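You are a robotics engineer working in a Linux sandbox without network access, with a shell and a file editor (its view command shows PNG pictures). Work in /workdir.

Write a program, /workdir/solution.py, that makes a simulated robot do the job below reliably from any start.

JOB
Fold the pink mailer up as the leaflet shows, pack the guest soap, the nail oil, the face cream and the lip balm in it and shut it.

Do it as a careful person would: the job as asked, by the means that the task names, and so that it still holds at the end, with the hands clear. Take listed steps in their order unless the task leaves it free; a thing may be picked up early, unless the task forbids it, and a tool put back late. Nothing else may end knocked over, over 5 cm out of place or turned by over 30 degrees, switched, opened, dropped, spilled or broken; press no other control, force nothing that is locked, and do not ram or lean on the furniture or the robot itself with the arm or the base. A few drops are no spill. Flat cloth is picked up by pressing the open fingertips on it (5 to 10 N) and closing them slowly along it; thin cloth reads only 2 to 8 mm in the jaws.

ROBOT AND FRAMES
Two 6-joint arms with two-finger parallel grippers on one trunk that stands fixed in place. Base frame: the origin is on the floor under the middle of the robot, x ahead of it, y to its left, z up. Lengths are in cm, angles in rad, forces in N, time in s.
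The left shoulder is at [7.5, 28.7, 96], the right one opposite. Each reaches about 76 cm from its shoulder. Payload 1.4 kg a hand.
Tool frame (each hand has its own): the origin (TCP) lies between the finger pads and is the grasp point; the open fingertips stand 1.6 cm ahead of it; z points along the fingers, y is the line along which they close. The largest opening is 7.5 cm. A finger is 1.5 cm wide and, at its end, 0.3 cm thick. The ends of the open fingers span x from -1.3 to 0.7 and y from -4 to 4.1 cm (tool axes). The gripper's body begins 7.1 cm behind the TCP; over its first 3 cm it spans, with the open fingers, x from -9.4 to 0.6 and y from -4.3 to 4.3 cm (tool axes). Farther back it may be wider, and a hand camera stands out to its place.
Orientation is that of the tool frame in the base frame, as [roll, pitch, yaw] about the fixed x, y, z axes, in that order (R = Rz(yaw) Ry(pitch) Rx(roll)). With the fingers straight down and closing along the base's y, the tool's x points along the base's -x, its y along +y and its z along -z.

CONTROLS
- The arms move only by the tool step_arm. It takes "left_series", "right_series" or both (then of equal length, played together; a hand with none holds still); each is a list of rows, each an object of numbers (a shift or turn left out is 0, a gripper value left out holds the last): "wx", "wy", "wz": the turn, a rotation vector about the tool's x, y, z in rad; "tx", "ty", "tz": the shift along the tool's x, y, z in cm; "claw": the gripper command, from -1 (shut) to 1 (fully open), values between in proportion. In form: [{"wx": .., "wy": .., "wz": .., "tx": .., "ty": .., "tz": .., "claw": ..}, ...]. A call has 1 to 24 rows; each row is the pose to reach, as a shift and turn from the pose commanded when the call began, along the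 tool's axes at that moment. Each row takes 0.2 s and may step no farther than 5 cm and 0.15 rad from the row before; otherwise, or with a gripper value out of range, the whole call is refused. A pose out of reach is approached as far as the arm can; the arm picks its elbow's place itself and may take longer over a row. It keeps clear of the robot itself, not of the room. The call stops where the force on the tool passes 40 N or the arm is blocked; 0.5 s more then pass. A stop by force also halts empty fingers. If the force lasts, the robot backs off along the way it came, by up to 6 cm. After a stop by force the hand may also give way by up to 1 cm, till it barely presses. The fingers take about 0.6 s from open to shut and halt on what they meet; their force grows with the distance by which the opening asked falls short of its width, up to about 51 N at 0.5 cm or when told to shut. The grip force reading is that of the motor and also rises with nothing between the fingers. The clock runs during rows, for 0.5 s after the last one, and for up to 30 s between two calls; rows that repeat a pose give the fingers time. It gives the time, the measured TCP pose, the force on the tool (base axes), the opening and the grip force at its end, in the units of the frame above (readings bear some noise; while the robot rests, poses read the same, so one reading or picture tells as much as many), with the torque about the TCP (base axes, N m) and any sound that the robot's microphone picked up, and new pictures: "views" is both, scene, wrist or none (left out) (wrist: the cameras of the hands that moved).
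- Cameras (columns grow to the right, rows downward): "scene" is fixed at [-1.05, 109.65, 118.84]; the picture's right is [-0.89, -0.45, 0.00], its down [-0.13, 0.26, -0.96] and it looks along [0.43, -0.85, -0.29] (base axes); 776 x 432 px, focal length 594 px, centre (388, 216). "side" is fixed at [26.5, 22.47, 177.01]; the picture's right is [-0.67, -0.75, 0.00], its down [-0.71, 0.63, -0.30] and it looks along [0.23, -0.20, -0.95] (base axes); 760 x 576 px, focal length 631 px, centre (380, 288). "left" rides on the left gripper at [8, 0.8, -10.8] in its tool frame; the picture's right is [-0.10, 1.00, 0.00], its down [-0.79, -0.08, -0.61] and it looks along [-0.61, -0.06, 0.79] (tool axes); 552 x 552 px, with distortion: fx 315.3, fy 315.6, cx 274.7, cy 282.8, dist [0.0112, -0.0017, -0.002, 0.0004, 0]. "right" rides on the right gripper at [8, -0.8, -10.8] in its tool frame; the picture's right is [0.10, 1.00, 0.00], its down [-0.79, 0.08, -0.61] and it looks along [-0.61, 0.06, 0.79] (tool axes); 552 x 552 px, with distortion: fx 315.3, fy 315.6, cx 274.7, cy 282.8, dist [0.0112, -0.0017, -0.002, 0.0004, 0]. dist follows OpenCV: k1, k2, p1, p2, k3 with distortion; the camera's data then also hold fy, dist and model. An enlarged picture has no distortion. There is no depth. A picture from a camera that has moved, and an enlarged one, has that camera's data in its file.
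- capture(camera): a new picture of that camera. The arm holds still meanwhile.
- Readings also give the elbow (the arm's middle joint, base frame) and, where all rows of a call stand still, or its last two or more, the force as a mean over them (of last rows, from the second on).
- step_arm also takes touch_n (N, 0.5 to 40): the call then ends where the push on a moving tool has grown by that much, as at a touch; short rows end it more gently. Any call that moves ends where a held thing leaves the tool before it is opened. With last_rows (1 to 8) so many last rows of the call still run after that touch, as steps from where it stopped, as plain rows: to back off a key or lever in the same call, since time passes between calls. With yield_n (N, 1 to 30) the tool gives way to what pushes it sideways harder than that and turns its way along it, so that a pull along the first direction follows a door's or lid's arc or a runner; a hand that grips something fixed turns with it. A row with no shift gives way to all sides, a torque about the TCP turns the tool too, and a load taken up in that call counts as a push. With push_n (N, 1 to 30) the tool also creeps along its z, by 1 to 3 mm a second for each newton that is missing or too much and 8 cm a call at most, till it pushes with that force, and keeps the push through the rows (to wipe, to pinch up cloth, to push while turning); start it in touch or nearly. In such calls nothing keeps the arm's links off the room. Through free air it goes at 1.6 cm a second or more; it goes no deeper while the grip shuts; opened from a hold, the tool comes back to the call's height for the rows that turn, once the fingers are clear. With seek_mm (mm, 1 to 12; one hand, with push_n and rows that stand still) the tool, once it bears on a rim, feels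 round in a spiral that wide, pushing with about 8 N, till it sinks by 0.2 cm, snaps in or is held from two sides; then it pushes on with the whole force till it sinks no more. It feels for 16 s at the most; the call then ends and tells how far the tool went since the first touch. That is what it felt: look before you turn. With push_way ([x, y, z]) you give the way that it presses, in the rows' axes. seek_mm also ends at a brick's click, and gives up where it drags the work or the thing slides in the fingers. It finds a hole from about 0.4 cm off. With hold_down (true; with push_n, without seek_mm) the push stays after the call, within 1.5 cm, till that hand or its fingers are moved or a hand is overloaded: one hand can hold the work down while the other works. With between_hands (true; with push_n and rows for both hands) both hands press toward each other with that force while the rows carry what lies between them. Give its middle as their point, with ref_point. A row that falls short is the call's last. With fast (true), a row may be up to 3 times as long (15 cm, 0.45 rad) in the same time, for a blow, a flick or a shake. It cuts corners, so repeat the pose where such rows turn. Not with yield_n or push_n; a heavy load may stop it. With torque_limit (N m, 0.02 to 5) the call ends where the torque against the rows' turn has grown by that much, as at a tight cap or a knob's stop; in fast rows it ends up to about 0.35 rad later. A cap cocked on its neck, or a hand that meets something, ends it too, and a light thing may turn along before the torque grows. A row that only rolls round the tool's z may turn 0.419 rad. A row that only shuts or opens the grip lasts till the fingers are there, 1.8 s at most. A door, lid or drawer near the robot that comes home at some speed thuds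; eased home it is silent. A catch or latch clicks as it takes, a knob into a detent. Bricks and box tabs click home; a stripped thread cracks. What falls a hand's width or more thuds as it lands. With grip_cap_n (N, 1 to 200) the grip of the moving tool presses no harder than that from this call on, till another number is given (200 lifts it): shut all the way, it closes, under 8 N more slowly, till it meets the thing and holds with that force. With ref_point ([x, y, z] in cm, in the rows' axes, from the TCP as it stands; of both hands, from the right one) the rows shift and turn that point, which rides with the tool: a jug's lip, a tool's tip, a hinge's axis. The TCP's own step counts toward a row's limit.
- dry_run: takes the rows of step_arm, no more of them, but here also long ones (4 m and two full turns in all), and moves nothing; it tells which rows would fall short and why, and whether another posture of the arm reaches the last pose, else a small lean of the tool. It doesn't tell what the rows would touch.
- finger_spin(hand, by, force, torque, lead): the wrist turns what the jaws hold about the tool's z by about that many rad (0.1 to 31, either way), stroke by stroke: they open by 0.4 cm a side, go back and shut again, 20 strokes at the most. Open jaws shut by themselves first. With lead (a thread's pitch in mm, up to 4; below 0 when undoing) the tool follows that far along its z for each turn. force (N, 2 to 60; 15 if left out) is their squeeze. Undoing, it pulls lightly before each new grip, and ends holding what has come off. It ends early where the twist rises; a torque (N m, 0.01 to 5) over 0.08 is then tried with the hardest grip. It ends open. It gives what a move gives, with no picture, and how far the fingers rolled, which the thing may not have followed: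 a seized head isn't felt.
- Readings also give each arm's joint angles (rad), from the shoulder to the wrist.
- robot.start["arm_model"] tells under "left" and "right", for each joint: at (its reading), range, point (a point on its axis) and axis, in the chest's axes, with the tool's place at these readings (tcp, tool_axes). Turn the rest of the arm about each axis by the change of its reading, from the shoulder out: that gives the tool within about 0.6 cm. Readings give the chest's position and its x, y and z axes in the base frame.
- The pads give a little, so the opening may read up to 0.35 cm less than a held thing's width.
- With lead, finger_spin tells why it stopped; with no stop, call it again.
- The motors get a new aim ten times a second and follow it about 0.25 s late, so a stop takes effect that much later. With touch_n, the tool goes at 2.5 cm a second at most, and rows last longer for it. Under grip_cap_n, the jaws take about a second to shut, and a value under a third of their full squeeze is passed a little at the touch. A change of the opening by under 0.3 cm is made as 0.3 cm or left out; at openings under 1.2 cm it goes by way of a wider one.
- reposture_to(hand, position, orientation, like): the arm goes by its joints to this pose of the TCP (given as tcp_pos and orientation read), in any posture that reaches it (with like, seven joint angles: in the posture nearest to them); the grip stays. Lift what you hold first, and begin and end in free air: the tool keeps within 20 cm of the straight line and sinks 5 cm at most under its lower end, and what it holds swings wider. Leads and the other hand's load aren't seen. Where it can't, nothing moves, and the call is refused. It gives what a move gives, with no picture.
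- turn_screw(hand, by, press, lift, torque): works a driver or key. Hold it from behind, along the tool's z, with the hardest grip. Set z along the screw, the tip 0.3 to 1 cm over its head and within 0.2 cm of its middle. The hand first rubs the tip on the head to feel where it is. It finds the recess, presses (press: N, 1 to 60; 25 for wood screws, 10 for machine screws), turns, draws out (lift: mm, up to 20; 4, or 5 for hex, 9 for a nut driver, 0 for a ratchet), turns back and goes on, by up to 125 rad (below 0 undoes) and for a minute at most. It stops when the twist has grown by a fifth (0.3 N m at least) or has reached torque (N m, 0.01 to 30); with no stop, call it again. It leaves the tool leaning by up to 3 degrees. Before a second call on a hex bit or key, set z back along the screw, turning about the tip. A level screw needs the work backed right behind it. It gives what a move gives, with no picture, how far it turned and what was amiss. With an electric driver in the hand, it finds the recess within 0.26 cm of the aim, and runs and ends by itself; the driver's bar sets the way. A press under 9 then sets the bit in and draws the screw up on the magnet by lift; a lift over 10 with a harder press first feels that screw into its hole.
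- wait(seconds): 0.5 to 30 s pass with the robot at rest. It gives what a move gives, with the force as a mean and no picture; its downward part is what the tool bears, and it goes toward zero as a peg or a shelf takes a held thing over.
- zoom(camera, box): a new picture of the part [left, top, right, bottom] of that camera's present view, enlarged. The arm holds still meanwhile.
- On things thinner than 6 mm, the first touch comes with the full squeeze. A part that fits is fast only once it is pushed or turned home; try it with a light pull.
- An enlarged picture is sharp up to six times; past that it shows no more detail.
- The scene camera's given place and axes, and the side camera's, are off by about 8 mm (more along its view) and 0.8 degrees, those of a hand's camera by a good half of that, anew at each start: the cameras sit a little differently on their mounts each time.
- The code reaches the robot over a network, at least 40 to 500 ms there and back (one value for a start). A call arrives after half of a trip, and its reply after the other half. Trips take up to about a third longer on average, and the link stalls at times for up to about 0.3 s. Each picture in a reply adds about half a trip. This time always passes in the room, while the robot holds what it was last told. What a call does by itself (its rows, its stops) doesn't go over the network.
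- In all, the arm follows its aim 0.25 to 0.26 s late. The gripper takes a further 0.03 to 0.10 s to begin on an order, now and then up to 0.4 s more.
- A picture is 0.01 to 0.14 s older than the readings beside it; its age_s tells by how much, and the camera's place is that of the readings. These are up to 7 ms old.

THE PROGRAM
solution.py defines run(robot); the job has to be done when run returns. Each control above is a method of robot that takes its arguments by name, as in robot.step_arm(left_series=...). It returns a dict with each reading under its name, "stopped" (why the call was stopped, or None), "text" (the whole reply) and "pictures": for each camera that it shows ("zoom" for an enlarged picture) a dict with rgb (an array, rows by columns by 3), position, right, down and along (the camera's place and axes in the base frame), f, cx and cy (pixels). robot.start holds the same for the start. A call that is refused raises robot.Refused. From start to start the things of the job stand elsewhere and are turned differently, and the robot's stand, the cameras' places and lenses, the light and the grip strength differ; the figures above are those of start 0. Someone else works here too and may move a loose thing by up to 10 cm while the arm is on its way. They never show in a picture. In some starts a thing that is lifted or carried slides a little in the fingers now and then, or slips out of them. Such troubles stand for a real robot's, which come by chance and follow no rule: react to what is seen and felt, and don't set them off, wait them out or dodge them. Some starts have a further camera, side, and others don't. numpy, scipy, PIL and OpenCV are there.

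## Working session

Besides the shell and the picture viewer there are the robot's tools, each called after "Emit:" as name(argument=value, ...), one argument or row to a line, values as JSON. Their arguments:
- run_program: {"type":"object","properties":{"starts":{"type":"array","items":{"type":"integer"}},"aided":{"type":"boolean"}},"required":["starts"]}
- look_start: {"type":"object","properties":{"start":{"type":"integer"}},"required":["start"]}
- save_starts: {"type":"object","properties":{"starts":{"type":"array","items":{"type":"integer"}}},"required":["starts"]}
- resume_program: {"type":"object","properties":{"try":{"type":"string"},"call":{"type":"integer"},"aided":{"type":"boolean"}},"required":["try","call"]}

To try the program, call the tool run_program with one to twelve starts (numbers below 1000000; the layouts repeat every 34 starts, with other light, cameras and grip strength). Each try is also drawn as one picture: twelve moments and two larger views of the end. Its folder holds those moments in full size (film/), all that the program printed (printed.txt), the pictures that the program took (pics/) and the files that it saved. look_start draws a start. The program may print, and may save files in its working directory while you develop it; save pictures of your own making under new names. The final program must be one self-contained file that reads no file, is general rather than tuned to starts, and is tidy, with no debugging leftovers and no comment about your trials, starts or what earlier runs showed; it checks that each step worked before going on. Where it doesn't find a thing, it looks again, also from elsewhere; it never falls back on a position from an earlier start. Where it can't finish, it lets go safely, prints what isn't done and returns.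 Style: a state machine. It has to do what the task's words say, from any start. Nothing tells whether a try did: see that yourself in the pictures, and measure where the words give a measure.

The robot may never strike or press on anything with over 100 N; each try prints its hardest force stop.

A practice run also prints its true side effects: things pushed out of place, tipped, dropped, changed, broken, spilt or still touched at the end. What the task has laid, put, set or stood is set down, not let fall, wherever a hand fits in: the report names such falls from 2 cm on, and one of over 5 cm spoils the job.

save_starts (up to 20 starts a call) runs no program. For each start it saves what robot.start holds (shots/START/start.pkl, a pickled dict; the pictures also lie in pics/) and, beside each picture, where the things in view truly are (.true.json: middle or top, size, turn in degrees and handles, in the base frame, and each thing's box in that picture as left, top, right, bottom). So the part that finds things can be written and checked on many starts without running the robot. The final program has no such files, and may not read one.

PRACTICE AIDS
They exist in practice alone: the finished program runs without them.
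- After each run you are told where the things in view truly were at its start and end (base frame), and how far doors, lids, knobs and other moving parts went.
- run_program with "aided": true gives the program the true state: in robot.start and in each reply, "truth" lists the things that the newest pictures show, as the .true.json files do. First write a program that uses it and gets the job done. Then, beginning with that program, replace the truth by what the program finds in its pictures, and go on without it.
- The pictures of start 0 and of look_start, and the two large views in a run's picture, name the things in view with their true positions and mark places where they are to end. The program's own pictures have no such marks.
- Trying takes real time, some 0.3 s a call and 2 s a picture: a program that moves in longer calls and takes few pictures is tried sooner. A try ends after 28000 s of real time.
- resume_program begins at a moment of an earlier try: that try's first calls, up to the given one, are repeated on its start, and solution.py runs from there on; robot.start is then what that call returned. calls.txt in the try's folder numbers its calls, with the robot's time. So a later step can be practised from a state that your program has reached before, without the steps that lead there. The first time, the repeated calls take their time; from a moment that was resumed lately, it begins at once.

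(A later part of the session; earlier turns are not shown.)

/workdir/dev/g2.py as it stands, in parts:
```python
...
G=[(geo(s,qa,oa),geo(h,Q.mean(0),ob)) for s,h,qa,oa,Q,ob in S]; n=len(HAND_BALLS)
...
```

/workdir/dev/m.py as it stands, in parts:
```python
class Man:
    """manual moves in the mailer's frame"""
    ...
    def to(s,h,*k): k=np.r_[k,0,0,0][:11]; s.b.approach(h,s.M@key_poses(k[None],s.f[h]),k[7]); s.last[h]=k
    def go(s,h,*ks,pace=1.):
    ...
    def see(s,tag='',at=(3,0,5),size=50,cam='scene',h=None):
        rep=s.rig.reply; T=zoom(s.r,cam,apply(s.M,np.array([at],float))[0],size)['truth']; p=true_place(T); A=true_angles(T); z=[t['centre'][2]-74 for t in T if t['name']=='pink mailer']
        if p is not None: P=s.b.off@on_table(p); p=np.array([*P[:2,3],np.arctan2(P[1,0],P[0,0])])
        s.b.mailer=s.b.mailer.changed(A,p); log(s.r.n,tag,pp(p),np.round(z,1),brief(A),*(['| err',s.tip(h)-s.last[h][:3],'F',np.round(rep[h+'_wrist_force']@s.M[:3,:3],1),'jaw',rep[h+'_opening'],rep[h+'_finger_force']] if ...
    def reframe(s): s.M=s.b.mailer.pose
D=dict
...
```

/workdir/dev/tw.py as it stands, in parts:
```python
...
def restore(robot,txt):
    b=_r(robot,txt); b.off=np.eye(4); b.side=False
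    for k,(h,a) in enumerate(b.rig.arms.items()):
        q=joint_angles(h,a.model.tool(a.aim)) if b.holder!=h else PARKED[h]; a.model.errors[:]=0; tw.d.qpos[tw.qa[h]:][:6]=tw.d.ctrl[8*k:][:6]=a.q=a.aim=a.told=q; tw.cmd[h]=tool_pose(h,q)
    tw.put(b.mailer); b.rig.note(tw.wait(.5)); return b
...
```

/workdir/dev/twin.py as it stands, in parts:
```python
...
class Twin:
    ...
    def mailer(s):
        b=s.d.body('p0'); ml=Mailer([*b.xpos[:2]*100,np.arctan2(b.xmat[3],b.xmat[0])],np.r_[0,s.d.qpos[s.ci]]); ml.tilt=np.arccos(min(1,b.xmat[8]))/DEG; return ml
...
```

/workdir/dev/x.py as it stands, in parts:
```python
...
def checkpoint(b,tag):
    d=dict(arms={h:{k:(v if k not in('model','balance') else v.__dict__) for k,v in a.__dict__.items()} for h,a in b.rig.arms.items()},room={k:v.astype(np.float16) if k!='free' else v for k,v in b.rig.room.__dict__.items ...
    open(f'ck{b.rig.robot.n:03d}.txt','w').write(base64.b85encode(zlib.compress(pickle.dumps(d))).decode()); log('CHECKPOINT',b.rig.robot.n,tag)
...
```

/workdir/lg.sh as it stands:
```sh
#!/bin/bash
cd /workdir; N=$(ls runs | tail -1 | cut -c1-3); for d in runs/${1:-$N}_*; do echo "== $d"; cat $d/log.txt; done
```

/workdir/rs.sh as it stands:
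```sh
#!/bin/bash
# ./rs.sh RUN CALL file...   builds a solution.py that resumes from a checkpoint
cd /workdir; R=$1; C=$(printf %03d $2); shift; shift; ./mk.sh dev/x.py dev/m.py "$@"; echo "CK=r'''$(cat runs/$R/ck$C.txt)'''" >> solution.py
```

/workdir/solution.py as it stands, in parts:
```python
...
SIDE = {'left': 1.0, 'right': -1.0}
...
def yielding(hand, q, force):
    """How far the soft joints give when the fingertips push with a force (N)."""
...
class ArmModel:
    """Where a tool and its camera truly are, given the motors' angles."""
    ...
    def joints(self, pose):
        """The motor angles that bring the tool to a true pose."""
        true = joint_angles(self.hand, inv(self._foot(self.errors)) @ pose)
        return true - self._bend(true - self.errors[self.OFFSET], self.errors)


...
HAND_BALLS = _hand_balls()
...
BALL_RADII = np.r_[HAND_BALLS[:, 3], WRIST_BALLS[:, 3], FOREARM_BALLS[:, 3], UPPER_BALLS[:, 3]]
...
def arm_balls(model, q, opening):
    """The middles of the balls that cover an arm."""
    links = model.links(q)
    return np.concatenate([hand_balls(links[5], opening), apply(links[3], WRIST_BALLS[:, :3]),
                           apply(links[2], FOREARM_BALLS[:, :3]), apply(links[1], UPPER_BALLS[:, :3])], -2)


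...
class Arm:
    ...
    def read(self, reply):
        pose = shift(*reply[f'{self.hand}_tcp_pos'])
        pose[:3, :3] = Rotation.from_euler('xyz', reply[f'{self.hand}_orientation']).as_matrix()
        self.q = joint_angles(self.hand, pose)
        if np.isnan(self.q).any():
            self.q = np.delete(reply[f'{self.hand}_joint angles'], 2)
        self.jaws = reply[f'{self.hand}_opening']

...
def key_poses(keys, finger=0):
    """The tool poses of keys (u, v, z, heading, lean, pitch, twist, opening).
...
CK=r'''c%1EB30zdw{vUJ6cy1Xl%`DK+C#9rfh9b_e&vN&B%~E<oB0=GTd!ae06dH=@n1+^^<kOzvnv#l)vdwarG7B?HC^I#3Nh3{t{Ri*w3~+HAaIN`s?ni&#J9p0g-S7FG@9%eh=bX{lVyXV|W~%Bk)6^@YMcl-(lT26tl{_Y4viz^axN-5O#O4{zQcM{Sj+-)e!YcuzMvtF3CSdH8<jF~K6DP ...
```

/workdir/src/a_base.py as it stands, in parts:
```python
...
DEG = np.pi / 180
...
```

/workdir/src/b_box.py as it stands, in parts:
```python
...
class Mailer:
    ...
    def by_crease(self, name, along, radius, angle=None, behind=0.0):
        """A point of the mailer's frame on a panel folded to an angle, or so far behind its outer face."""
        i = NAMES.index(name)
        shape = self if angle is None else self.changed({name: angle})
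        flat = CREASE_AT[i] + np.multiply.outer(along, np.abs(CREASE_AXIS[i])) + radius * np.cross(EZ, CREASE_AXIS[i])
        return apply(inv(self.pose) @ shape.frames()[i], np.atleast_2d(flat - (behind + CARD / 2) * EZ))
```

```bash
cd /workdir && cat dev/twin.py dev/tw.py dev/t0.py dev/sheet.py dev/ed.py
```

```text
"""My own rough physics stand-in (for designing moves). usage: exec after solution.py"""
import mujoco, os, sys, pickle, copy
sys.path.insert(0,'/workdir/dev'); from cam import true_things
def _v(a): return ' '.join(f'{x/100:.5f}' for x in np.ravel(a))
KP=[70,70,75,11,11,9]; KD=[5,5,5,1.,1,.6]; DB=np.array([.25,.84,.49,.55,.46,.44])*DEG
PAR=dict(sb=.51,My=.6,K=.42,rho=.045,mu_f=1.0,mu_t=.7,mu_c=.5,neg=-100,k0=.54,k1=.65)
PAR.update(eval('dict('+os.environ.get('PAR','')+')'))
def twin_xml(T,edge):
    prof=[(0,-.6,.3),(2,-2.1,.7),(4,-3.7,1.5),(5,-4.8,2.),(6,-6.5,2.5),(7,-9.4,2.8)]; asset=''
    for sg in (1,-1):
        for k,(a,b) in enumerate(((0,1),(1,3),(3,5))):
            asset+=f'<mesh name="f{sg}{k}" vertex="{_v([(x,sg*y,TIP-d) for d,x0,t in (prof[a],prof[b]) for x in (x0,.6) for y in (0,t)])}"/>'
    arms='';act='';eq=''
    for h,s in SIDE.items():
        J=lambda j,ax,ref=0: f'<joint name="{h}{j}" axis="{ax}" ref="{ref}" damping="{KD[j]}" armature=".02" frictionloss="{DB[j]*KP[j]}" solimpfriction=".999 .999 .001" solreffriction=".004 1"/>'
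        G=lambda a,m=.3,c='.25 .25 .25': f'<geom {a} mass="{m}" rgba="{c} 1" contype="{2 if s>0 else 4}" conaffinity="{5 if s>0 else 3}" friction="{PAR["mu_f"]} .005 .0001" priority="2"/>'
        fing=''.join(f'<body gravcomp="1"><joint name="{h}f{sg}" type="slide" axis="0 {sg} 0" damping="150" armature=".5"/>'+''.join(G(f'type="mesh" mesh="f{sg}{k}"',.02) for k in range(3))+'</body>' for sg in (1,-1))
        arms+=f'''<body pos="{_v([6,30*s,96])}" gravcomp="1">{J(0,f"0 0 {-s}")}{G('size=".04"')}<body pos=".02 0 0" gravcomp="1">{J(1,"0 1 0")}{G('type="capsule" size=".03" fromto="0 0 0 0 0 .264"',1.2,'.9 .9 .9')}
<body pos="0 0 .264" gravcomp="1">{J(2,"0 1 0",np.pi/2)}{G('type="capsule" size=".028" fromto=".03 0 .06 .245 0 .06"',.85,'.9 .9 .9')}<body pos=".245 0 .06" gravcomp="1">{J(3,"0 1 0",np.pi/2)}{G('type="capsule" size=".033" fromto="0 0 0 0 0 -.074"',.45)}
<body pos="0 0 -.074" gravcomp="1">{J(4,f"{s} 0 0",np.pi/2)}{J(5,f"0 0 {s}")}{G('type="capsule" size=".03" fromto="0 0 0 0 0 -.05"',.5)}<body name="{h}" pos="-.044 0 -.1663" quat="0 0 1 0" gravcomp="1">
{G('type="box" pos="-.044 0 -.078" size=".05 .043 .022"',.3)}{G('type="capsule" size=".006" fromto="0 0 -.12 .085 0 -.125"',.01)}{G(f'type="box" pos=".09 {.008*s} -.122" size=".008 .008 .008"',.01)}{fing}</body></body></body></body></body></body>'''
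        act+=''.join(f'<position joint="{h}{j}" kp="{KP[j]}"/>' for j in range(6))+''.join(f'<position joint="{h}f{sg}" kp="20000" forcerange="-50 50"/>' for sg in (1,-1))
        eq+=f'<joint joint1="{h}f1" joint2="{h}f-1" solref=".003 1" solimp=".99 .999 .001"/>'
    def panel(i):
        nonlocal asset
        o=OUTLINES[i]; n=NAMES[i]; parts=[o]
        if 'inner' in n: parts=[o[[0,1,2,-1]],o[3:7],o[7:11]]
        if n=='base':
            R=lambda a,b,c,d: np.array([(a,c,0),(b,c,0),(b,d,0),(a,d,0)])
            parts=[R(-5.68,5.68,-8.43,8.43)]+[R(a,b,s*c,s*d) for s in (1,-1) for a,b,c,d in ((-5.68,5.68,8.9,9.33),(-5.68,-4.13,8.43,8.9),(-1.78,1.78,8.43,8.9),(4.13,5.68,8.43,8.9))]
        g=''
        for k,p in enumerate(parts):
            p=p-CREASE_AT[i]; c=f'density="{PAR["rho"]*5000}" rgba=".85 .65 .7 1" friction="{PAR["mu_c"]} .005 .0001"'
            if n in ('base','front','back','lid') or 'outer' in n or 'top' in n: g+=f'<geom type="box" pos="{_v((p.max(0)+p.min(0))/2)}" size="{_v((p.max(0)-p.min(0))/2+EZ*.1)}" {c}/>'
            else: asset+=f'<mesh name="p{i}_{k}" vertex="{_v(np.r_[p+EZ*.1,p-EZ*.1])}"/>'; g+=f'<geom type="mesh" mesh="p{i}_{k}" {c}/>'
        L=np.ptp((o[np.abs((o-CREASE_AT[i])@np.cross(CREASE_AXIS[i],EZ))<.01] if i else o)@CREASE_AXIS[i])/100*PAR['K']
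        j=f'<joint name="c{i}" axis="{_v(CREASE_AXIS[i])}" stiffness="{L}" damping="{L*.06}" armature="2e-5" range="{PAR["neg"]*DEG} {178*DEG}"/>' if i else '<freejoint name="box"/>'
        return f'<body name="p{i}" pos="{_v(CREASE_AT[i]-CREASE_AT[max(PARENT[i],0)])}">{j}{g}'+''.join(panel(k) for k in range(len(NAMES)) if PARENT[k]==i)+'</body>'
    box=panel(0); items=''; C=[]
    for n,c in (('guest soap','.55 .8 .62'),('nail oil','.5 .62 .9'),('face cream','.85 .85 .85'),('lip balm','.55 .4 .1')):
        t=T[n]; s=np.array(t['size'])/2; C.append(t['centre'])
        items+=f'<body name="{n}" pos="{_v(t["centre"])}" euler="0 0 {t["yaw"]*DEG}"><freejoint/><geom condim="4" mass=".03" rgba="{c} 1" '+(f'type="box" size="{_v(s)}"' if s[0]!=s[1] else f'type="cylinder" size="{_v(s[1:])}"')+'/></body>'
    C=np.mean(C,0); a=-np.arctan(edge[1])
    return f'''<mujoco><compiler angle="radian"/><option timestep=".002" integrator="implicitfast" cone="elliptic" impratio="5"/><default><geom solref=".004 1" solimp=".98 .999 .0005"/></default><asset>{asset}</asset><worldbody>
<geom type="box" pos="{_v([edge[0]+38*np.cos(a),38*np.sin(a),72])}" euler="0 0 {a}" size=".38 .66 .02" rgba=".62 .62 .62 1" friction="{PAR['mu_t']} .005 .0001" priority="1"/>
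<geom type="box" pos="{_v([C[0],C[1],74.3])}" euler="0 0 {t['yaw']*DEG}" size=".085 .1 .003" rgba=".8 .66 .45 1"/><geom type="plane" size="5 5 1" rgba=".7 .55 .35 1"/>{arms}{box}{items}</worldbody><actuator>{act}</actuator><equality>{eq}</equality></mujoco>'''
class Twin:
    class Refused(Exception): pass
    twin=1; truth=None
    def __init__(s,n,edge=None):
        s.st=pickle.load(open(f'/workdir/shots/{n}/start.pkl','rb')); T=true_things(n); s.n=0; s.film=[]; s.maxf=0
        s.rooms=pickle.load(open('/workdir/dev/rooms.pkl','rb')); dp=s.rooms[n]['depth']; s.room=s.rooms[n]
        s.m=m=mujoco.MjModel.from_xml_string(twin_xml(T,(-dp[0,70],dp[0,70]-dp[0,71]))); s.d=d=mujoco.MjData(m)
        s.qa={h:m.joint(h+'0').qposadr[0] for h in SIDE}; s.ca=m.joint('c1').qposadr[0]; s.ci=np.array([m.joint(f'c{i}').qposadr[0] for i in range(1,17)]); s.cj=[m.joint(f'c{i}').id for i in range(1,17)]; s.k0=m.jnt_stiffness[s.cj].copy(); m.dof_frictionloss[m.jnt_dofadr[s.cj]]=s.k0*.1; s.cmd={}; s.claw={}; s.mount={}
        for k,h in enumerate(SIDE):
            a=Arm(h,s.st); s.mount[h]=a.model.camera_mount; d.qpos[s.qa[h]:][:8]=d.ctrl[8*k:][:8]=[*a.q,.0375,.0375]; s.cmd[h]=tool_pose(h,a.q); s.claw[h]=1
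        t=T['pink mailer']; s.put(Mailer([*t['centre'][:2],(t['yaw']+90)*DEG])); s.start=dict(s.st,**s.rep()); s.every=None
    def put(s,ml):
        a=s.m.joint('box').qposadr[0]; p=ml.place; s.d.qpos[a:a+7]=[p[0]/100,p[1]/100,.741,np.cos(p[2]/2),0,0,np.sin(p[2]/2)]
        s.d.qpos[s.ci]=s.m.qpos_spring[s.ci]=ml.angles[1:]; s.mx=1.7*ml.angles[1:]; mujoco.mj_forward(s.m,s.d)
    def mailer(s):
        b=s.d.body('p0'); ml=Mailer([*b.xpos[:2]*100,np.arctan2(b.xmat[3],b.xmat[0])],np.r_[0,s.d.qpos[s.ci]]); ml.tilt=np.arccos(min(1,b.xmat[8]))/DEG; return ml
    def rep(s):
        r=dict(stopped=None,text='',time_s=s.d.time); s.t=s.d.time
        for h in SIDE:
            q=s.d.qpos[s.qa[h]:][:8]; T=tool_pose(h,q[:6])
            r.update({h+'_tcp_pos':T[:3,3],h+'_orientation':Rotation.from_matrix(T[:3,:3]).as_euler('xyz'),h+'_opening':max(0,q[6:].sum()*100),h+'_wrist_force':np.zeros(3),h+'_finger_force':0,h+'_joint angles':np.insert(q[:6],2,0)})
        return r
    def tick(s):
        for k,h in enumerate(SIDE):
            c=s.d.ctrl[8*k+6:][:2]; c+=np.clip(((s.claw[h]+1)*.01875 if s.claw[h]>-1 else -.002)-c,-.00125,.00125)
        mujoco.mj_step(s.m,s.d,10); th=s.d.qpos[s.ci]; p=s.m.qpos_spring[s.ci]; y=12*DEG
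        s.mx=np.maximum(s.mx,th); sb=np.maximum(14*DEG,PAR['sb']*s.mx*np.minimum(s.mx/(80*DEG),1)); p=np.clip(p,th-sb,th+sb); p=p+np.maximum(th-.8*sb-p,0)*.02/7
        s.m.qpos_spring[s.ci]=p; s.m.jnt_stiffness[s.cj]=s.k0*PAR['My']/PAR['K']/sb
        if s.every and s.d.time>=s.next: s.next=s.d.time+s.every; s.snap()
    def step_arm(s,**kw):
        s.n+=1; S={h:kw[h+'_series'] for h in SIDE if h+'_series' in kw}; T0=dict(s.cmd)
        for i in range(len(list(S.values())[0])):
            a=s.d.ctrl.copy(); b=a.copy()
            for k,h in enumerate(SIDE):
                if h in S: r=S[h][i]; s.cmd[h]=T0[h]@nudge([r[c] for c in 'tx ty tz wx wy wz'.split()]); b[8*k:][:6]=joint_angles(h,s.cmd[h]); s.claw[h]=r['claw']
            for j in range(10): s.d.ctrl+=(b-a)/10; s.tick()
        for j in range(25): s.tick()
        return s.rep()
    def reposture_to(s,**k): return s.rep()
    def wait(s,seconds):
        s.n+=1
        for j in range(int(seconds*50)): s.tick()
        return s.rep()
    def render(s,C,W,H,f,cx,cy):
        X=np.stack(np.meshgrid(np.arange(W)+.5-cx,np.arange(H)+.5-cy,[f]),-1).reshape(-1,3); r=unit(X)@C[:3,:3].T; g=np.zeros(len(r),np.int32); t=np.zeros(len(r)); N=np.zeros(3*len(r))
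        mujoco.mj_multiRay(s.m,s.d,C[:3,3]/100,r.ravel(),None,1,-1,g,t,N,len(r),5.); N=N.reshape(-1,3)
        return np.clip(s.m.geom_rgba[g,:3]*(.76+.26*N@unit(np.array([-.5,.3,.8])))[:,None]*255*(g>=0)[:,None],0,255).astype(np.uint8).reshape(H,W,3)
    def roll(s,every,eye=(-40,25,25),at=(0,0,5),size=40):
        s.every=every; s.next=s.d.time; B=s.mailer().pose; e,a=apply(B,np.array([np.add(at,eye),at],float)); z=unit(a-e); x=unit(np.cross(z,EZ)); s.C=shift(*e); s.C[:3,:3]=np.c_[x,np.cross(z,x),z]; s.f=280*np.linalg.norm(a-e)/size
    def snap(s):
        im=s.render(s.C,280,210,s.f,140,105); ml=s.mailer(); w=brief({n:ml[n] for n in NAMES[1:] if abs(ml[n])>3}).split()
        for k,l in enumerate([f'{s.d.time:.1f} tilt {ml.tilt:.0f}']+[' '.join(w[i:i+5]) for i in range(0,len(w),5)]): cv2.putText(im,l,(2,10+10*k),0,.33,(255,255,0),1,cv2.LINE_AA)
        s.film.append(im)
    def save(s,cols=5,most=15):
        if not s.film: return
        ims=[s.film[i] for i in np.unique(np.linspace(0,len(s.film)-1,most).round().astype(int))]; ims+=[0*ims[0]]*(-len(ims)%cols)
        cv2.imwrite('/workdir/pics/sheet.png',np.vstack([np.hstack(ims[i:i+cols]) for i in range(0,len(ims),cols)])[...,::-1])
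    def capture(s,camera):
        s.n+=1; p=dict(s.st['pictures'][camera]); p['dist']=np.zeros(5); p['fy']=p['f']
        p['rgb']=s.render(tool_pose(camera,s.d.qpos[s.qa[camera]:][:6])@s.mount[camera],552,552,p['f'],p['cx'],p['cy']); return dict(s.rep(),pictures={camera:p})
    def say(s,tag=''):
        ml=s.mailer(); print(f'{s.d.time:6.1f} {tag} {pp(ml.place)} tilt {ml.tilt:.0f}',brief({n:ml[n] for n in NAMES[1:]}))
def twin_rig(n):
    tw=Twin(n); rig=Rig(tw); rig.room.__dict__.update(tw.room); r=rig.room; r.free|=grown(r.free,4)&(r.depth>=0)&(r.depth<5); r.set_heights(np.where(r.free,0,r.heights))
    for a in rig.arms.values(): a.model.errors[:]=0
    return tw,rig
def _truth(s):
    ml=s.mailer(); b=s.d.body('p0'); N={v:k for k,v in TN.items()}
    return [dict(name='pink mailer',centre=list(b.xpos*100),yaw=ml.place[2]/DEG-90)]+[dict(name='pink mailer '+N[n],now=ml[n],pivot=list(s.d.body(f'p{i}').xpos*100)) for i,n in enumerate(NAMES) if i]
def _zoom(s,camera,box):
    s.n+=1
    if camera=='scene' and not s.every:
        c=s.st['pictures'][camera]; C=shift(*c['position']); C[:3,:3]=np.array([c['right'],c['down'],c['along']]).T; k=280/(box[2]-box[0])
        s.film.append(s.render(C,280,156,c['f']*k,(c['cx']-box[0])*k,(c['cy']-box[1])*k))
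    return dict(s.rep(),truth=_truth(s),pictures={'zoom':1})
Twin.zoom=_zoom
# run the current solution.py (a resume program) on the twin: python dev/tw.py LAYOUT
exec(open('/workdir/solution.py').read()); import sys,os,glob; exec(open('/workdir/dev/twin.py').read()); log.echo=True; os.chdir('/tmp')
tw=Twin(int(sys.argv[1])); _r=restore; Spy.twin=1; checkpoint=lambda *a:0
def restore(robot,txt):
    b=_r(robot,txt); b.off=np.eye(4); b.side=False
    for k,(h,a) in enumerate(b.rig.arms.items()):
        q=joint_angles(h,a.model.tool(a.aim)) if b.holder!=h else PARKED[h]; a.model.errors[:]=0; tw.d.qpos[tw.qa[h]:][:6]=tw.d.ctrl[8*k:][:6]=a.q=a.aim=a.told=q; tw.cmd[h]=tool_pose(h,q)
    tw.put(b.mailer); b.rig.note(tw.wait(.5)); return b
try: main(tw)
finally: tw.save(4,20)
exec(open('/workdir/dev/off.py').read()); exec(open('/workdir/dev/twin.py').read())
def fmap(rig,st,places=((34,8),(40,8),(46,8),(40,18),(46,25)),yaws=range(-120,150,20)):
    t=time.time(); P=Planner(rig,st); print('ways',(st.gaps>0).sum(),'/',st.count,'holds',len(getattr(P,'holds',[])),f'{time.time()-t:.1f}s'); t=time.time()
    print('        ',' '.join(f'{y:5d}' for y in yaws))
    for x,y in places:
        ps=[P.plan(np.array([x,y,a*DEG]),4) for a in yaws]; print(f'{x:3d} {y:3d} ',' '.join('    -' if p is None else f'{p.hand[0]}{-p.score:4.2f}' for p in ps))
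    print(f'{time.time()-t:.1f}s')
def bench_for(n,angles={},place=None):
    tw,rig=twin_rig(n); b=Bench(rig); tw.put(tw.mailer().changed(angles,None if place is None else np.array(place)*[1,1,DEG])); tw.wait(1); b.mailer=tw.mailer()
    def look(*a): b.mailer=tw.mailer(); tw.say()
    b.look=look; mk=b.make
    def make(st,p): print('   plan',p.hand,round(p.score,2),st.keys[p.way][[0,-2],3:7].round().tolist(),'hold',None if p.hold is None else p.hold[[0,1,3,5,7]].round()); b.before(); mk(st,p)
    b.make=make; b.before=lambda:0
    for h in SIDE: rig.travel(h,PARKED[h])
    return tw,rig,b
import sys, glob
from PIL import Image, ImageDraw
run=sorted(glob.glob('/workdir/runs/*'))[-1] if sys.argv[1]=='last' else glob.glob(f'/workdir/runs/{sys.argv[1]}*')[0]
pat=sys.argv[2]; cols=int(sys.argv[3]); w=int(sys.argv[4])
fs=sorted(glob.glob(f'{run}/pics/*{pat}.png'))
if len(sys.argv)>5: fs=eval('fs['+sys.argv[5]+']')
ims=[Image.open(f).convert('RGB') for f in fs]
h=max(int(i.size[1]*w/i.size[0]) for i in ims)
W=Image.new('RGB',(w*cols,h*((len(ims)+cols-1)//cols)))
for k,(f,i) in enumerate(zip(fs,ims)):
    i=i.resize((w,int(i.size[1]*w/i.size[0])),Image.LANCZOS); ImageDraw.Draw(i).text((3,3),f.split('/')[-1][:-4],fill='yellow'); W.paste(i,((k%cols)*w,(k//cols)*h))
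W.save('/workdir/pics/sheet.png'); print(run,len(ims))
def sub(f,a,b,n=1):
    import glob
    f=f if '/' in f else glob.glob(f'/workdir/src/{f}_*.py')[0]
    s=open(f).read(); assert a in s,(f,a); open(f,'w').write(s.replace(a,b) if n==0 else s.replace(a,b,n))
def block(f,head,new):
    """replace the def/class that starts with head"""
    import glob,re
    f=f if '/' in f else glob.glob(f'/workdir/src/{f}_*.py')[0]
    L=open(f).read().split('\n'); i=[k for k,l in enumerate(L) if l.lstrip().startswith(head)]; assert len(i)==1,(f,head,i); i=i[0]
    ind=len(L[i])-len(L[i].lstrip()); j=i+1
    while j<len(L) and (not L[j].strip() or len(L[j])-len(L[j].lstrip())>ind): j+=1
    while not L[j-1].strip(): j-=1
    if not new:
        while j<len(L) and not L[j].strip(): j+=1
    open(f,'w').write('\n'.join(L[:i]+(new.strip('\n').split('\n') if new else [])+L[j:]))
```

```bash
cd /workdir && cat > dev/f4.py <<'EOF'
def main(robot):
    b=restore(robot,CK); m=Man(b); rig=b.rig; L,R='left','right'
    m.to(L,5,0,3,-90,0,0,0,7); b.holder=L
    m.go(L,D(z=.2),D(fz=-5),D(fu=-3.5),D(u=0),D(fu=0),D(fz=0),D(z=3),pace=.6); m.see('dragged',h=L); m.reframe(); b.holder=None; checkpoint(b,'dragged')
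    m.to(L,12,6,3,-90,0,-25,0,7); b.holder=L; m.go(L,D(z=.4),D(fz=-15),pace=.6)
    m.f[R]=1; m.to(R,-12.3,-5,2,90,15,-20,0,7.5); m.go(R,D(z=-1.3),D(u=-11.1),D(fu=3),pace=.5); m.see('in',(-9,-4,1),12,h=R)
    E=lambda a,r,c,d=1.3: D(u=c-r*np.cos(a*DEG)+.26*d,z=r*np.sin(a*DEG)-d)
    for a in (5,10,20,30,45,60,70):
        m.go(R,D(E(a,17.1,5.68),fu=max(3-a/20,.7)),pace=.5); m.see(a,(-3,-4,4),30,h=R)
    m.go(R,*[D(E(a,17.1,5.68),fu=0) for a in (60,45,30,15,0)],D(u=-12.6),pace=.7); m.see('back',(-3,-4,4),30,h=R)
    m.go(L,D(fz=0),D(z=2,u=11.5),D(z=9,u=8),pace=.4); m.see('released'); m.reframe(); checkpoint(b,'page')
    m.go(L,D(u=2,v=6,op=4),D(z=.4),D(fz=-15),pace=.6)
    m.go(R,D(u=-12.3,z=-1.3),D(u=-11.1),D(fu=4),pace=.5)
    for a in (10,20,35,50):
        m.go(R,D(E(a,5.75,-5.68),fu=4-a/25,fz=1),pace=.3); m.see(a,(-9,-4,1),12,h=R)
    for a in (70,90,110):
        p=b.mailer.by_crease('front',3,4.6,a)[0]; m.go(R,D(u=p[0],z=p[2]+.2,fu=2*np.sin(a*DEG),fz=2*np.cos(a*DEG),op=4),pace=.5); m.see(a,(-7,0,2),25,h=R)
    m.go(R,D(u=-6,z=4.6,fu=0,fz=0),D(u=-10,z=3.5),D(u=-11),D(z=8)); m.see('rest',(-7,0,2),25); checkpoint(b,'front')
EOF
./rs.sh 013_start4 43 dev/f4.py && time python dev/tw.py 4
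```

```text
5 dragged (38.73 14.82 -4.4) [0.1]  | err [0.07 0.12 0.01] F [0. 0. 0.] jaw 7.000000000000009 0
10 in (38.72 14.82 -4.4) [0.1]  | err [-0.13  0.02  0.03] F [0. 0. 0.] jaw 7.517255620970556 0
12 5 (38.73 14.82 -4.4) [0.3] front=2 back=2 | err [-0.21 -0.15 -0.13] F [0. 0. 0.] jaw 7.514921937027951 0
14 10 (38.77 14.81 -4.3) [0.8] front=4 back=6 | err [-0.25 -0.18 -0.09] F [0. 0. 0.] jaw 7.514332923333774 0
16 20 (38.97 14.76 -4.2) [1.6] front=7 back=15 | err [-0.33 -0.22 -0.11] F [0. 0. 0.] jaw 7.5118221140420856 0
18 30 (39.35 14.71 -4.0) [2.6] front=6 back=25 | err [-0.4  -0.26 -0.05] F [0. 0. 0.] jaw 7.509678039227814 0
20 45 (40.18 14.63 -3.9) [3.8] front=6 back=40 | err [-0.57 -0.26 -0.04] F [0. 0. 0.] jaw 7.5073258708503126 0
22 60 (41.45 14.53 -3.8) [4.9] front=5 back=57 | err [-0.21 -0.03  0.19] F [0. 0. 0.] jaw 7.504922502145356 0
24 70 (42.40 14.46 -3.7) [5.4] front=5 back=68 | err [-0.01  0.04  0.19] F [0. 0. 0.] jaw 7.5035945977039695 0
27 back (38.96 14.71 -3.8) [1.4] back=12 | err [1.57 0.15 1.57] F [0. 0. 0.] jaw 7.49126509492026 0
30 released (38.81 14.71 -3.9) [0.5] back=34 lid=-1
   WARN other -0.2 platform 6.7 ease 0.85
   WARN other -0.1 platform 8.9 ease 0.85
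35 10 (38.87 14.71 -3.6) [0.1] front=7 back=34 lid=-1 | err [-0.2   0.4   0.56] F [0. 0. 0.] jaw 7.520858305778436 0
   WARN other 0.7 platform 9.5 ease 0.84
37 20 (38.89 14.71 -3.5) [0.1] front=12 back=34 lid=-1 | err [-0.36  0.36  0.12] F [0. 0. 0.] jaw 7.519455535192667 0
39 35 (38.91 14.70 -3.4) [0.1] front=27 back=34 lid=-1 | err [-0.55  0.32  0.19] F [0. 0. 0.] jaw 7.517911971190921 0
41 50 (38.92 14.70 -3.3) [0.1] front=43 back=34 lid=-1 | err [-0.67  0.32  0.35] F [0. 0. 0.] jaw 7.515496990850734 0
43 70 (38.93 14.70 -3.3) [0.1] front=69 back=34 lid=-1 | err [-0.21  0.36  0.23] F [0. 0. 0.] jaw 4.009561116171477 0
45 90 (38.93 14.70 -3.3) [0.1] front=87 back=34 lid=-1 | err [-0.13  0.36  0.28] F [0. 0. 0.] jaw 4.010134087794711 0
47 110 (38.93 14.70 -3.3) [0.1] front=107 back=34 lid=-1 | err [-0.03  0.36  0.31] F [0. 0. 0.] jaw 4.007847405033139 0
49 rest (38.94 14.70 -3.3) [0.1] front=53 back=34 lid=-1
real	0m8.839s
user	0m8.940s
sys	0m0.050s
```

```bash
cd /workdir && sed -i 's/D(u=2,v=6,op=4)/D(u=2.5,v=7,op=4,pt=-30)/' dev/f4.py && ./rs.sh 013_start4 43 dev/f4.py && python dev/tw.py 4 | grep -A1 -E "WARN|rest"
```

```text
49 rest (38.98 14.69 -3.0) [0.1] front=52 back=34 lid=-1
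```

Emit:
resume_program(
  try="013_start4",
  call=43,
  aided=true,
)

```text
start 4: the program ran to its end; ended at 164 s after 50 calls; force stops 0; side effects: gift is still touched; picture: runs/028_start4/film.png
truly, at the start (base frame, cm): pink mailer middle [42.2, 14.6, 74.1], turned -95.0 degrees; guest soap middle [43.9, -30.7, 75.6], turned 105.0 degrees; pink mailer inside top [42.6, 14.6, 74.3], turned -95.0 degrees; nail oil middle [51.5, -20.0, 75.8], turned 105.0 degrees; face cream middle [41.7, -22.2, 75.9], turned 105.0 degrees; lip balm middle [53.7, -28.4, 75.4], turned 105.0 degrees; pink mailer front wall middle [33.7, 15.3, 74.1], turned to 0.0 degrees (shut 90.0, open 0.0); pink mailer right front ear middle [32.9, 3.8, 74.1], turned to -0.0 degrees (shut 90.0, open 0.0); pink mailer right outer wall middle [41.3, 2.4, 74.1], turned to -0.0 degrees (shut 90.0, open 0.0); pink mailer right wall top middle [41.0, -0.9, 74.1], turned to 0.0 degrees (shut 90.0, open 0.0); pink mailer left front ear middle [34.8, 26.7, 74.1], turned to -0.0 degrees (shut 90.0, open 0.0); pink mailer right inner wall middle [40.7, -4.0, 74.1], turned to 0.0 degrees (shut 90.0, open 0.0); pink mailer back wall middle [50.8, 13.9, 74.1], turned to -0.0 degrees (shut 90.0, open 0.0); pink mailer right back ear middle [49.7, 2.5, 74.1], turned to 0.0 degrees (shut 90.0, open 0.0); pink mailer left outer wall middle [43.2, 26.8, 74.1], turned to -0.0 degrees (shut 90.0, open 0.0); pink mailer left wall top middle [43.5, 30.0, 74.1], turned to 0.0 degrees (shut 90.0, open 0.0)
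truly, at the end (base frame, cm): pink mailer middle [42.2, 14.1, 74.1], turned -89.0 degrees; guest soap middle [43.9, -30.7, 75.6], turned 105.0 degrees; pink mailer inside top [42.6, 14.1, 74.3], turned -89.0 degrees; nail oil middle [51.5, -20.0, 75.8], turned 105.0 degrees; face cream middle [41.7, -22.2, 75.9], turned 105.0 degrees; lip balm middle [53.7, -28.4, 75.4], turned 105.0 degrees; pink mailer left outer wall middle [42.0, 26.3, 74.2], turned to 0.7 degrees (shut 90.0, open 0.0); pink mailer left back ear middle [50.2, 25.7, 75.3], turned to 0.1 degrees (shut 90.0, open 0.0); pink mailer left wall top middle [42.0, 29.6, 74.2], turned to -0.0 degrees (shut 90.0, open 0.0); pink mailer back wall middle [50.4, 14.2, 75.4], turned to 25.4 degrees (shut 90.0, open 0.0); pink mailer left inner wall middle [41.9, 32.8, 74.3], turned to -0.0 degrees (shut 90.0, open 0.0); pink mailer left front ear middle [33.6, 25.5, 74.2], turned to 0.0 degrees (shut 90.0, open 0.0); pink mailer front wall middle [33.6, 14.0, 74.2], turned to 1.2 degrees (shut 90.0, open 0.0); pink mailer left lid wing middle [57.9, 24.6, 79.1], turned to 0.7 degrees (shut 90.0, open 0.0); pink mailer lid middle [58.0, 14.3, 79.0], turned to 0.2 degrees (shut 90.0, open 0.0); pink mailer right outer wall middle [42.3, 1.8, 74.2], turned to 0.0 degrees (shut 90.0, open 0.0)
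truly, parts that move: pink mailer front wall turns from 90 (shut) to 0 (open) degrees: 0 at the start, 0 to 4.9 on the way, 1.2 at the end; pink mailer right front ear turns from 90 (shut) to 0 (open) degrees: -0 at the start, -0 to -0 on the way, 0 at the end; pink mailer right outer wall turns from 90 (shut) to 0 (open) degrees: -0 at the start, -0 to -0 on the way, 0 at the end; pink mailer right wall top turns from 90 (shut) to 0 (open) degrees: 0 at the start, 0 to 0 on the way, -0 at the end; pink mailer left front ear turns from 90 (shut) to 0 (open) degrees: -0 at the start, -0 to -0 on the way, 0 at the end; pink mailer right inner wall turns from 90 (shut) to 0 (open) degrees: 0 at the start, 0 to 0 on the way, 0 at the end; pink mailer back wall turns from 90 (shut) to 0 (open) degrees: -0 at the start, -0 to 65.7 on the way, 25.4 at the end; pink mailer right back ear turns from 90 (shut) to 0 (open) degrees: 0 at the start, 0 to 0 on the way, 0 at the end
```

```bash
cd /workdir && ./lg.sh && python dev/sheet.py last zoom 5 380
```

```text
== runs/028_start4
6 dragged (38.51 15.20 -5.9) [0.1]  | err [-0.12  0.24 -0.24] F [ 0.4 -1.1 -1.3] jaw 7.0 0.1
CHECKPOINT 6 dragged
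11 in (38.49 15.20 -5.7) [0.2]  | err [ 0.21 -0.08  0.1 ] F [-5.6 -2.7 -0.9] jaw 7.5 0.0
13 5 (38.49 15.20 -5.7) [0.5] back=3 | err [ 0.1  -0.1  -0.37] F [-2.1 -0.3 -1.4] jaw 7.5 0.0
15 10 (38.55 15.18 -5.9) [0.9] front=2 back=7 lo=1 | err [ 0.01 -0.13 -0.45] F [-1.1  0.5 -2.1] jaw 7.5 0.1
17 20 (38.69 15.16 -5.6) [1.6] front=5 back=15 lo=1 | err [-0.23 -0.17 -0.64] F [-2.5 -0.8 -2.3] jaw 7.5 0.1
19 30 (39.01 15.08 -5.7) [2.5] front=5 back=24 lo=1 | err [-0.5  -0.23 -0.79] F [-1.3  1.9 -2.1] jaw 7.5 0.1
21 45 (39.79 15.00 -5.7) [3.8] front=5 back=39 lo=1 | err [-0.84 -0.28 -0.66] F [-3.5 -2.4 -1.3] jaw 7.5 0.0
23 60 (40.95 14.86 -5.3) [4.8] front=5 back=55 lo=1 | err [-0.79 -0.29 -0.26] F [-1.4 -0.8 -0.4] jaw 7.5 0.0
25 70 (41.91 14.75 -5.3) [5.3] front=5 back=66 lo=1 | err [-0.62 -0.23 -0.15] F [-5.  -3.7 -1.5] jaw 7.5 0.0
   [call 26 ] right hand out of reach, approached as far as the arm can: row 7 (row 7: the arm would meet the other arm; short by 0.6 cm and 0.0 rad)
   [call 27 ] right hand out of reach, approached as far as the arm can: row 1 (row 1: the arm would meet the other arm; short by 0.6 cm and 0.0 rad)
28 back (40.91 14.86 -5.3) [4.8] front=4 back=54 lo=1 | err [ 9.09 -0.31 13.81] F [ 0.7  3.  -0.6] jaw 7.5 0.1
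31 released (41.15 14.15 0.9) [0.1] back=25 front=1
CHECKPOINT 31 page
36 10 (41.15 14.15 0.9) [0.1] back=25 front=1 | err [12.58 -0.15 17.  ] F [-3.9 -4.8 -2. ] jaw 7.5 0.1
38 20 (41.15 14.15 0.9) [0.1] back=25 front=1 | err [12.25 -0.19 16.87] F [-5.  -4.5 -1.3] jaw 7.5 0.1
40 35 (41.15 14.15 0.9) [0.1] back=25 front=1 | err [11.89 -0.28 16.89] F [-3.7 -2.2 -1.3] jaw 7.5 0.0
42 50 (41.15 14.15 0.9) [0.1] back=25 front=1 | err [11.47 -0.33 16.81] F [-3.1 -2.6 -2. ] jaw 7.5 0.0
44 70 (41.15 14.15 0.9) [0.1] back=25 front=1 | err [11.29 -0.51 16.23] F [-0.6 -0.7 -0.8] jaw 4.0 0.1
   [call 45 ] right hand out of reach, approached as far as the arm can: row 4 (row 4: the arm can't take that pose from this posture; short by 0.4 cm and 0.0 rad)
46 90 (41.15 14.15 0.9) [0.1] back=25 front=1 | err [10.48 -1.08 14.96] F [-2.4 -1.5 -0.1] jaw 4.0 0.0
   [call 47 ] right hand out of reach, approached as far as the arm can: row 2 (row 2: the arm can't take that pose from this posture; short by 0.5 cm and 0.0 rad)
48 110 (41.15 14.15 0.9) [0.1] back=25 front=1 | err [ 8.84 -1.5  13.78] F [ 2.8  2.  -0.1] jaw 4.0 0.1
50 rest (41.15 14.15 0.9) [0.1] back=25 front=1
CHECKPOINT 50 front
/workdir/runs/028_start4 19
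```

View /workdir/pics/sheet.png

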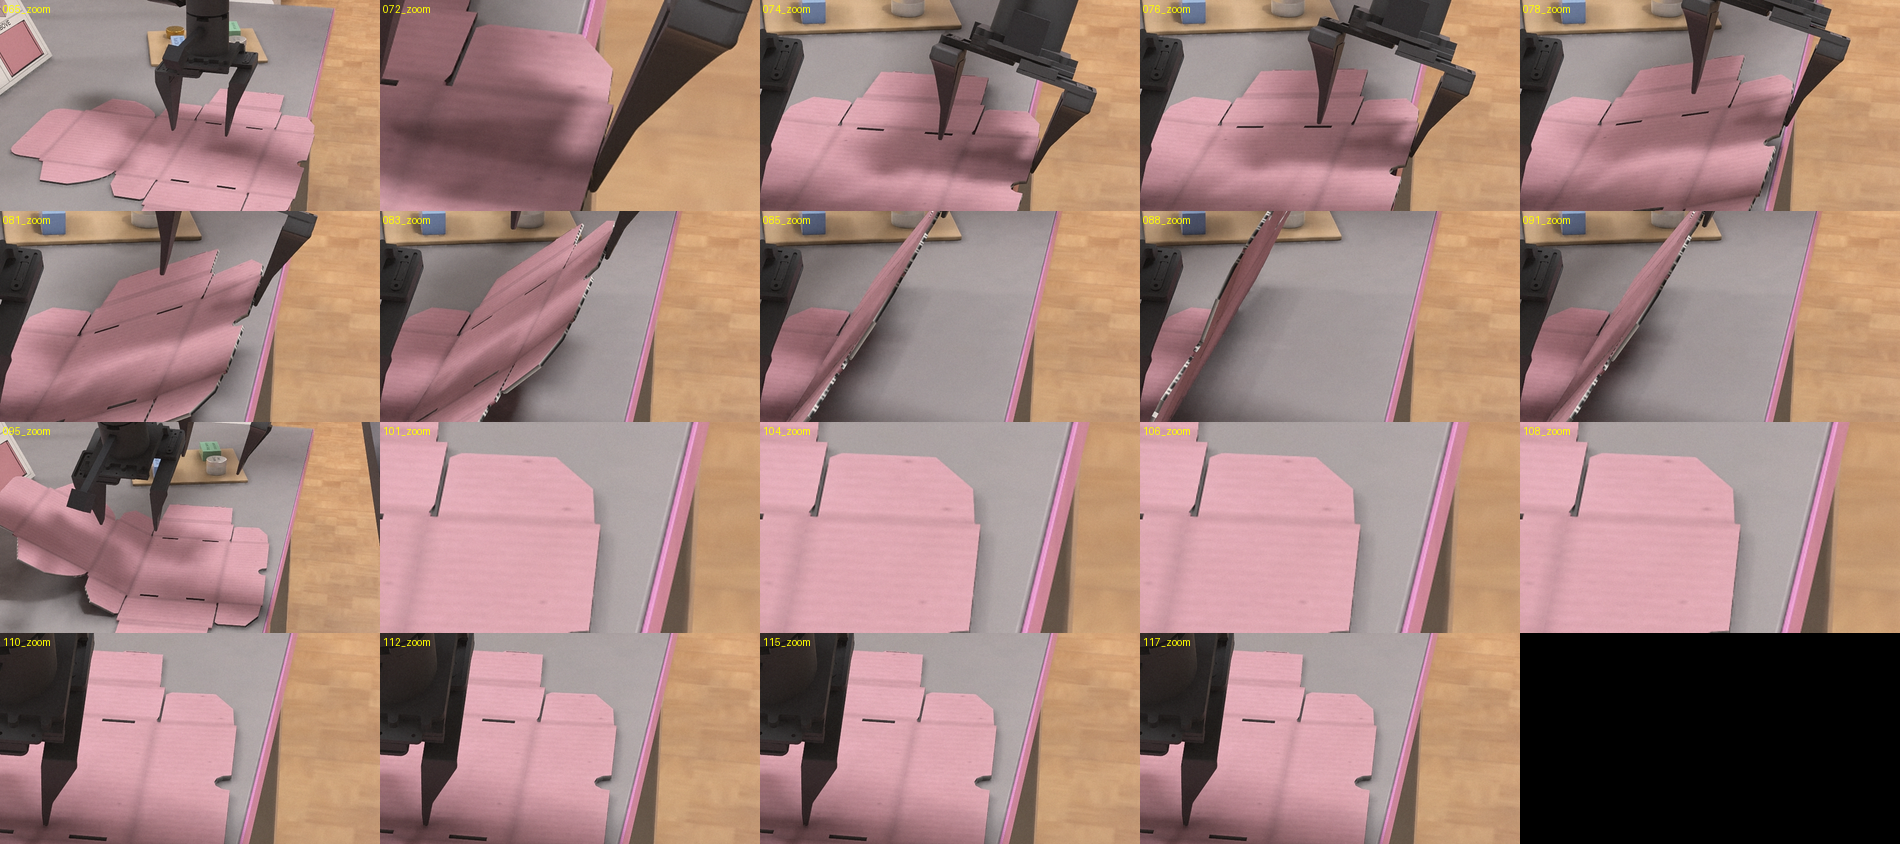

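```bash
cd /workdir && sed -n '64,74p' runs/028_start4/calls.txt | cut -c1-700; ls runs/028_start4 runs/028_start4/film
```

```text
64 120.0 s zoom
65 122.5 s step_arm
66 122.6 s zoom
67 124.5 s step_arm
68 124.7 s zoom
69 126.8 s step_arm
70 127.6 s step_arm
71 127.8 s zoom
72 133.3 s step_arm
73 136.9 s step_arm
74 137.1 s zoom
runs/028_start4:
calls.txt
ck006.txt
ck031.txt
ck050.txt
film
film.png
log.txt
pics
printed.txt
solution.py

runs/028_start4/film:
00_77s.png
01_83s.png
02_88s.png
03_96s.png
04_102s.png
05_110s.png
06_117s.png
07_125s.png
08_133s.png
09_151s.png
10_160s.png
11_164s.png
```

```bash
cd /workdir; cat dev/g1.py dev/g2.py; cat > /tmp/a.py <<'EOF'
exec(open('/workdir/solution.py').read())
class R: 
    start=pickle.load(open('/workdir/shots/4/start.pkl','rb')); Refused=Exception
b=restore(R,open('/workdir/runs/028_start4/ck006.txt').read()); M=b.mailer.pose
def Q(h,k,f,F):
    q=b.rig.arms[h].model.joints(M@key_poses(np.array(k,float),f)); return q+yielding(h,q,np.array(F)@M[:3,:3].T)
qL=Q('left',[12,6,.4,-90,0,-25,0,7],0,[0,0,-15])
for a in (70,65,60,55,50,45,30):
    qR=Q('right',[5.68-17.1*np.cos(a*DEG)+.34,-5,17.1*np.sin(a*DEG)-1.3,90,15,-20,0,7.5],1,[0,0,0])
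    for nominal in (0,1):
        ms={h:b.rig.arms[h].model for h in SIDE}
        if nominal:
            ms={h:ArmModel(h,None) for h in SIDE}
            for m in ms.values(): m.errors[:]=0
        A=arm_balls(ms['left'],qL,7); B=arm_balls(ms['right'],qR,7.5); G=cdist(A,B)-BALL_RADII-BALL_RADII[:,None]; i,j=np.unravel_index(G.argmin(),G.shape)
        print(a,nominal,G.min().round(2),i-len(HAND_BALLS),j-len(HAND_BALLS),A[i],B[j])
print(qL,qR)
EOF
python /tmp/a.py
```

```text
exec(open('/workdir/dev/off.py').read()); import re,collections
D=pickle.load(open('/workdir/dev/guard.pkl','rb')); S=[]
print(collections.Counter(re.sub(r'[\d.]+','',(re.search(r'\(row \d+: ([^;]*)',d[-1]) or [0,d[-1][:40]])[1]) for d in D))
for s,h,qa,oa,Q,ob,t in D:
    m=re.search(r'\(row (\d+): the arm would meet the other arm',t)
    if m and int(m[1])>5: k=int(m[1])-1; S.append((s,h,qa,oa,Q[k-1:k+1],ob))
    elif m: print('early',m[1],end=';')
for m in MODELS.values(): m.errors[:]=0
def kind(i): n=len(HAND_BALLS); return 'fing' if i<n and HAND_BALLS[i,4] else f'h{i-n}' if i<n else f'f{i-n}'
if __name__=='__main__':
  R=collections.defaultdict(list)
  for s,h,qa,oa,Q,ob in S:
    A=arm_balls(MODELS[s],qa,oa); B=arm_balls(MODELS[h],Q.mean(0),ob); d=cdist(A,B)-BALL_RADII-BALL_RADII[:,None]; i,j=np.unravel_index(d.argmin(),d.shape)
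    R[tuple(sorted((kind(i),kind(j))))].append(round(d.min(),1))
  print(); print('; '.join(f"{k[0]},{k[1]} {len(v)}: {min(v)}..{max(v)}" for k,v in sorted(R.items()))); print(np.percentile(sum(R.values(),[]),[0,5,25,50,75,95,100]))
__name__='x'; exec(open('/workdir/dev/g1.py').read())
from scipy.optimize import least_squares
def geo(h,q,o): L=link_poses(h,q); return arm_balls(MODELS[h],q,o),L
G=[(geo(s,qa,oa),geo(h,Q.mean(0),ob)) for s,h,qa,oa,Q,ob in S]; n=len(HAND_BALLS)
def gaps(x,full=False):
    ex=x[1:9].reshape(2,4); rad=np.r_[BALL_RADII,ex[:,3]].copy(); rad[n-14:n-5]+=x[9]; rad[n-5]+=x[10]; rad[n-4]+=x[11]; rad[n-3]+=x[12]; rad[n-2:n]+=x[13]; rad[n]+=x[14]; rad[n+1:n+4]+=x[15]; out=[]
    for (A,La),(B,Lb) in G:
        d=cdist(np.r_[A,apply(La[3],ex[:,:3])],np.r_[B,apply(Lb[3],ex[:,:3])])-rad-rad[:,None]; i,j=np.unravel_index(d.argmin(),d.shape); out.append((d.min()-x[0],kind(i),kind(j)))
    return out if full else np.array([o[0] for o in out])
x0=np.r_[0,6,0,-7.4,3.5,5,0,-2,3,np.zeros(7)]
r=least_squares(lambda x:np.r_[gaps(x),.2*(x-x0)],x0,loss='soft_l1',f_scale=.5); print(r.x)
R=collections.defaultdict(list)
for g,a,b in gaps(r.x,True): R[tuple(sorted((a,b)))].append(round(g+r.x[0],1))
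print('; '.join(f"{k[0]},{k[1]} {len(v)}: {min(v)}..{max(v)}" for k,v in sorted(R.items()))); print(np.percentile(sum(R.values(),[]),[0,5,25,50,75,95,100]))
70 0 3.77 5 0 [ 40.1   25.22 106.04] [ 40.45  12.78 110.33]
70 1 3.79 5 0 [ 39.77  25.03 106.4 ] [ 41.12  12.84 111.26]
65 0 3.42 5 0 [ 40.1   25.22 106.04] [ 38.97  13.01 109.76]
65 1 3.3 5 0 [ 39.77  25.03 106.4 ] [ 39.64  13.08 110.7 ]
60 0 2.96 6 0 [ 35.37  25.89 108.52] [ 37.54  13.23 109.07]
60 1 2.96 5 0 [ 39.77  25.03 106.4 ] [ 38.22  13.31 110.01]
55 0 2.58 6 0 [ 35.37  25.89 108.52] [ 36.18  13.44 108.26]
55 1 2.44 6 0 [ 35.03  25.73 108.85] [ 36.86  13.53 109.21]
50 0 2.42 6 0 [ 35.37  25.89 108.52] [ 34.9   13.64 107.34]
50 1 2.11 6 0 [ 35.03  25.73 108.85] [ 35.57  13.74 108.3 ]
45 0 2.48 6 0 [ 35.37  25.89 108.52] [ 33.7   13.82 106.33]
45 1 2.01 6 0 [ 35.03  25.73 108.85] [ 34.37  13.94 107.29]
30 0 3.67 7 0 [ 30.53  26.58 109.59] [ 30.73  14.27 102.77]
30 1 3.02 6 0 [ 35.03  25.73 108.85] [ 31.36  14.44 103.74]
[ 0.15  1.02  1.41  0.82  1.19 -1.56] [ 1.05  0.68  1.5   0.52  1.66 -0.46]
```

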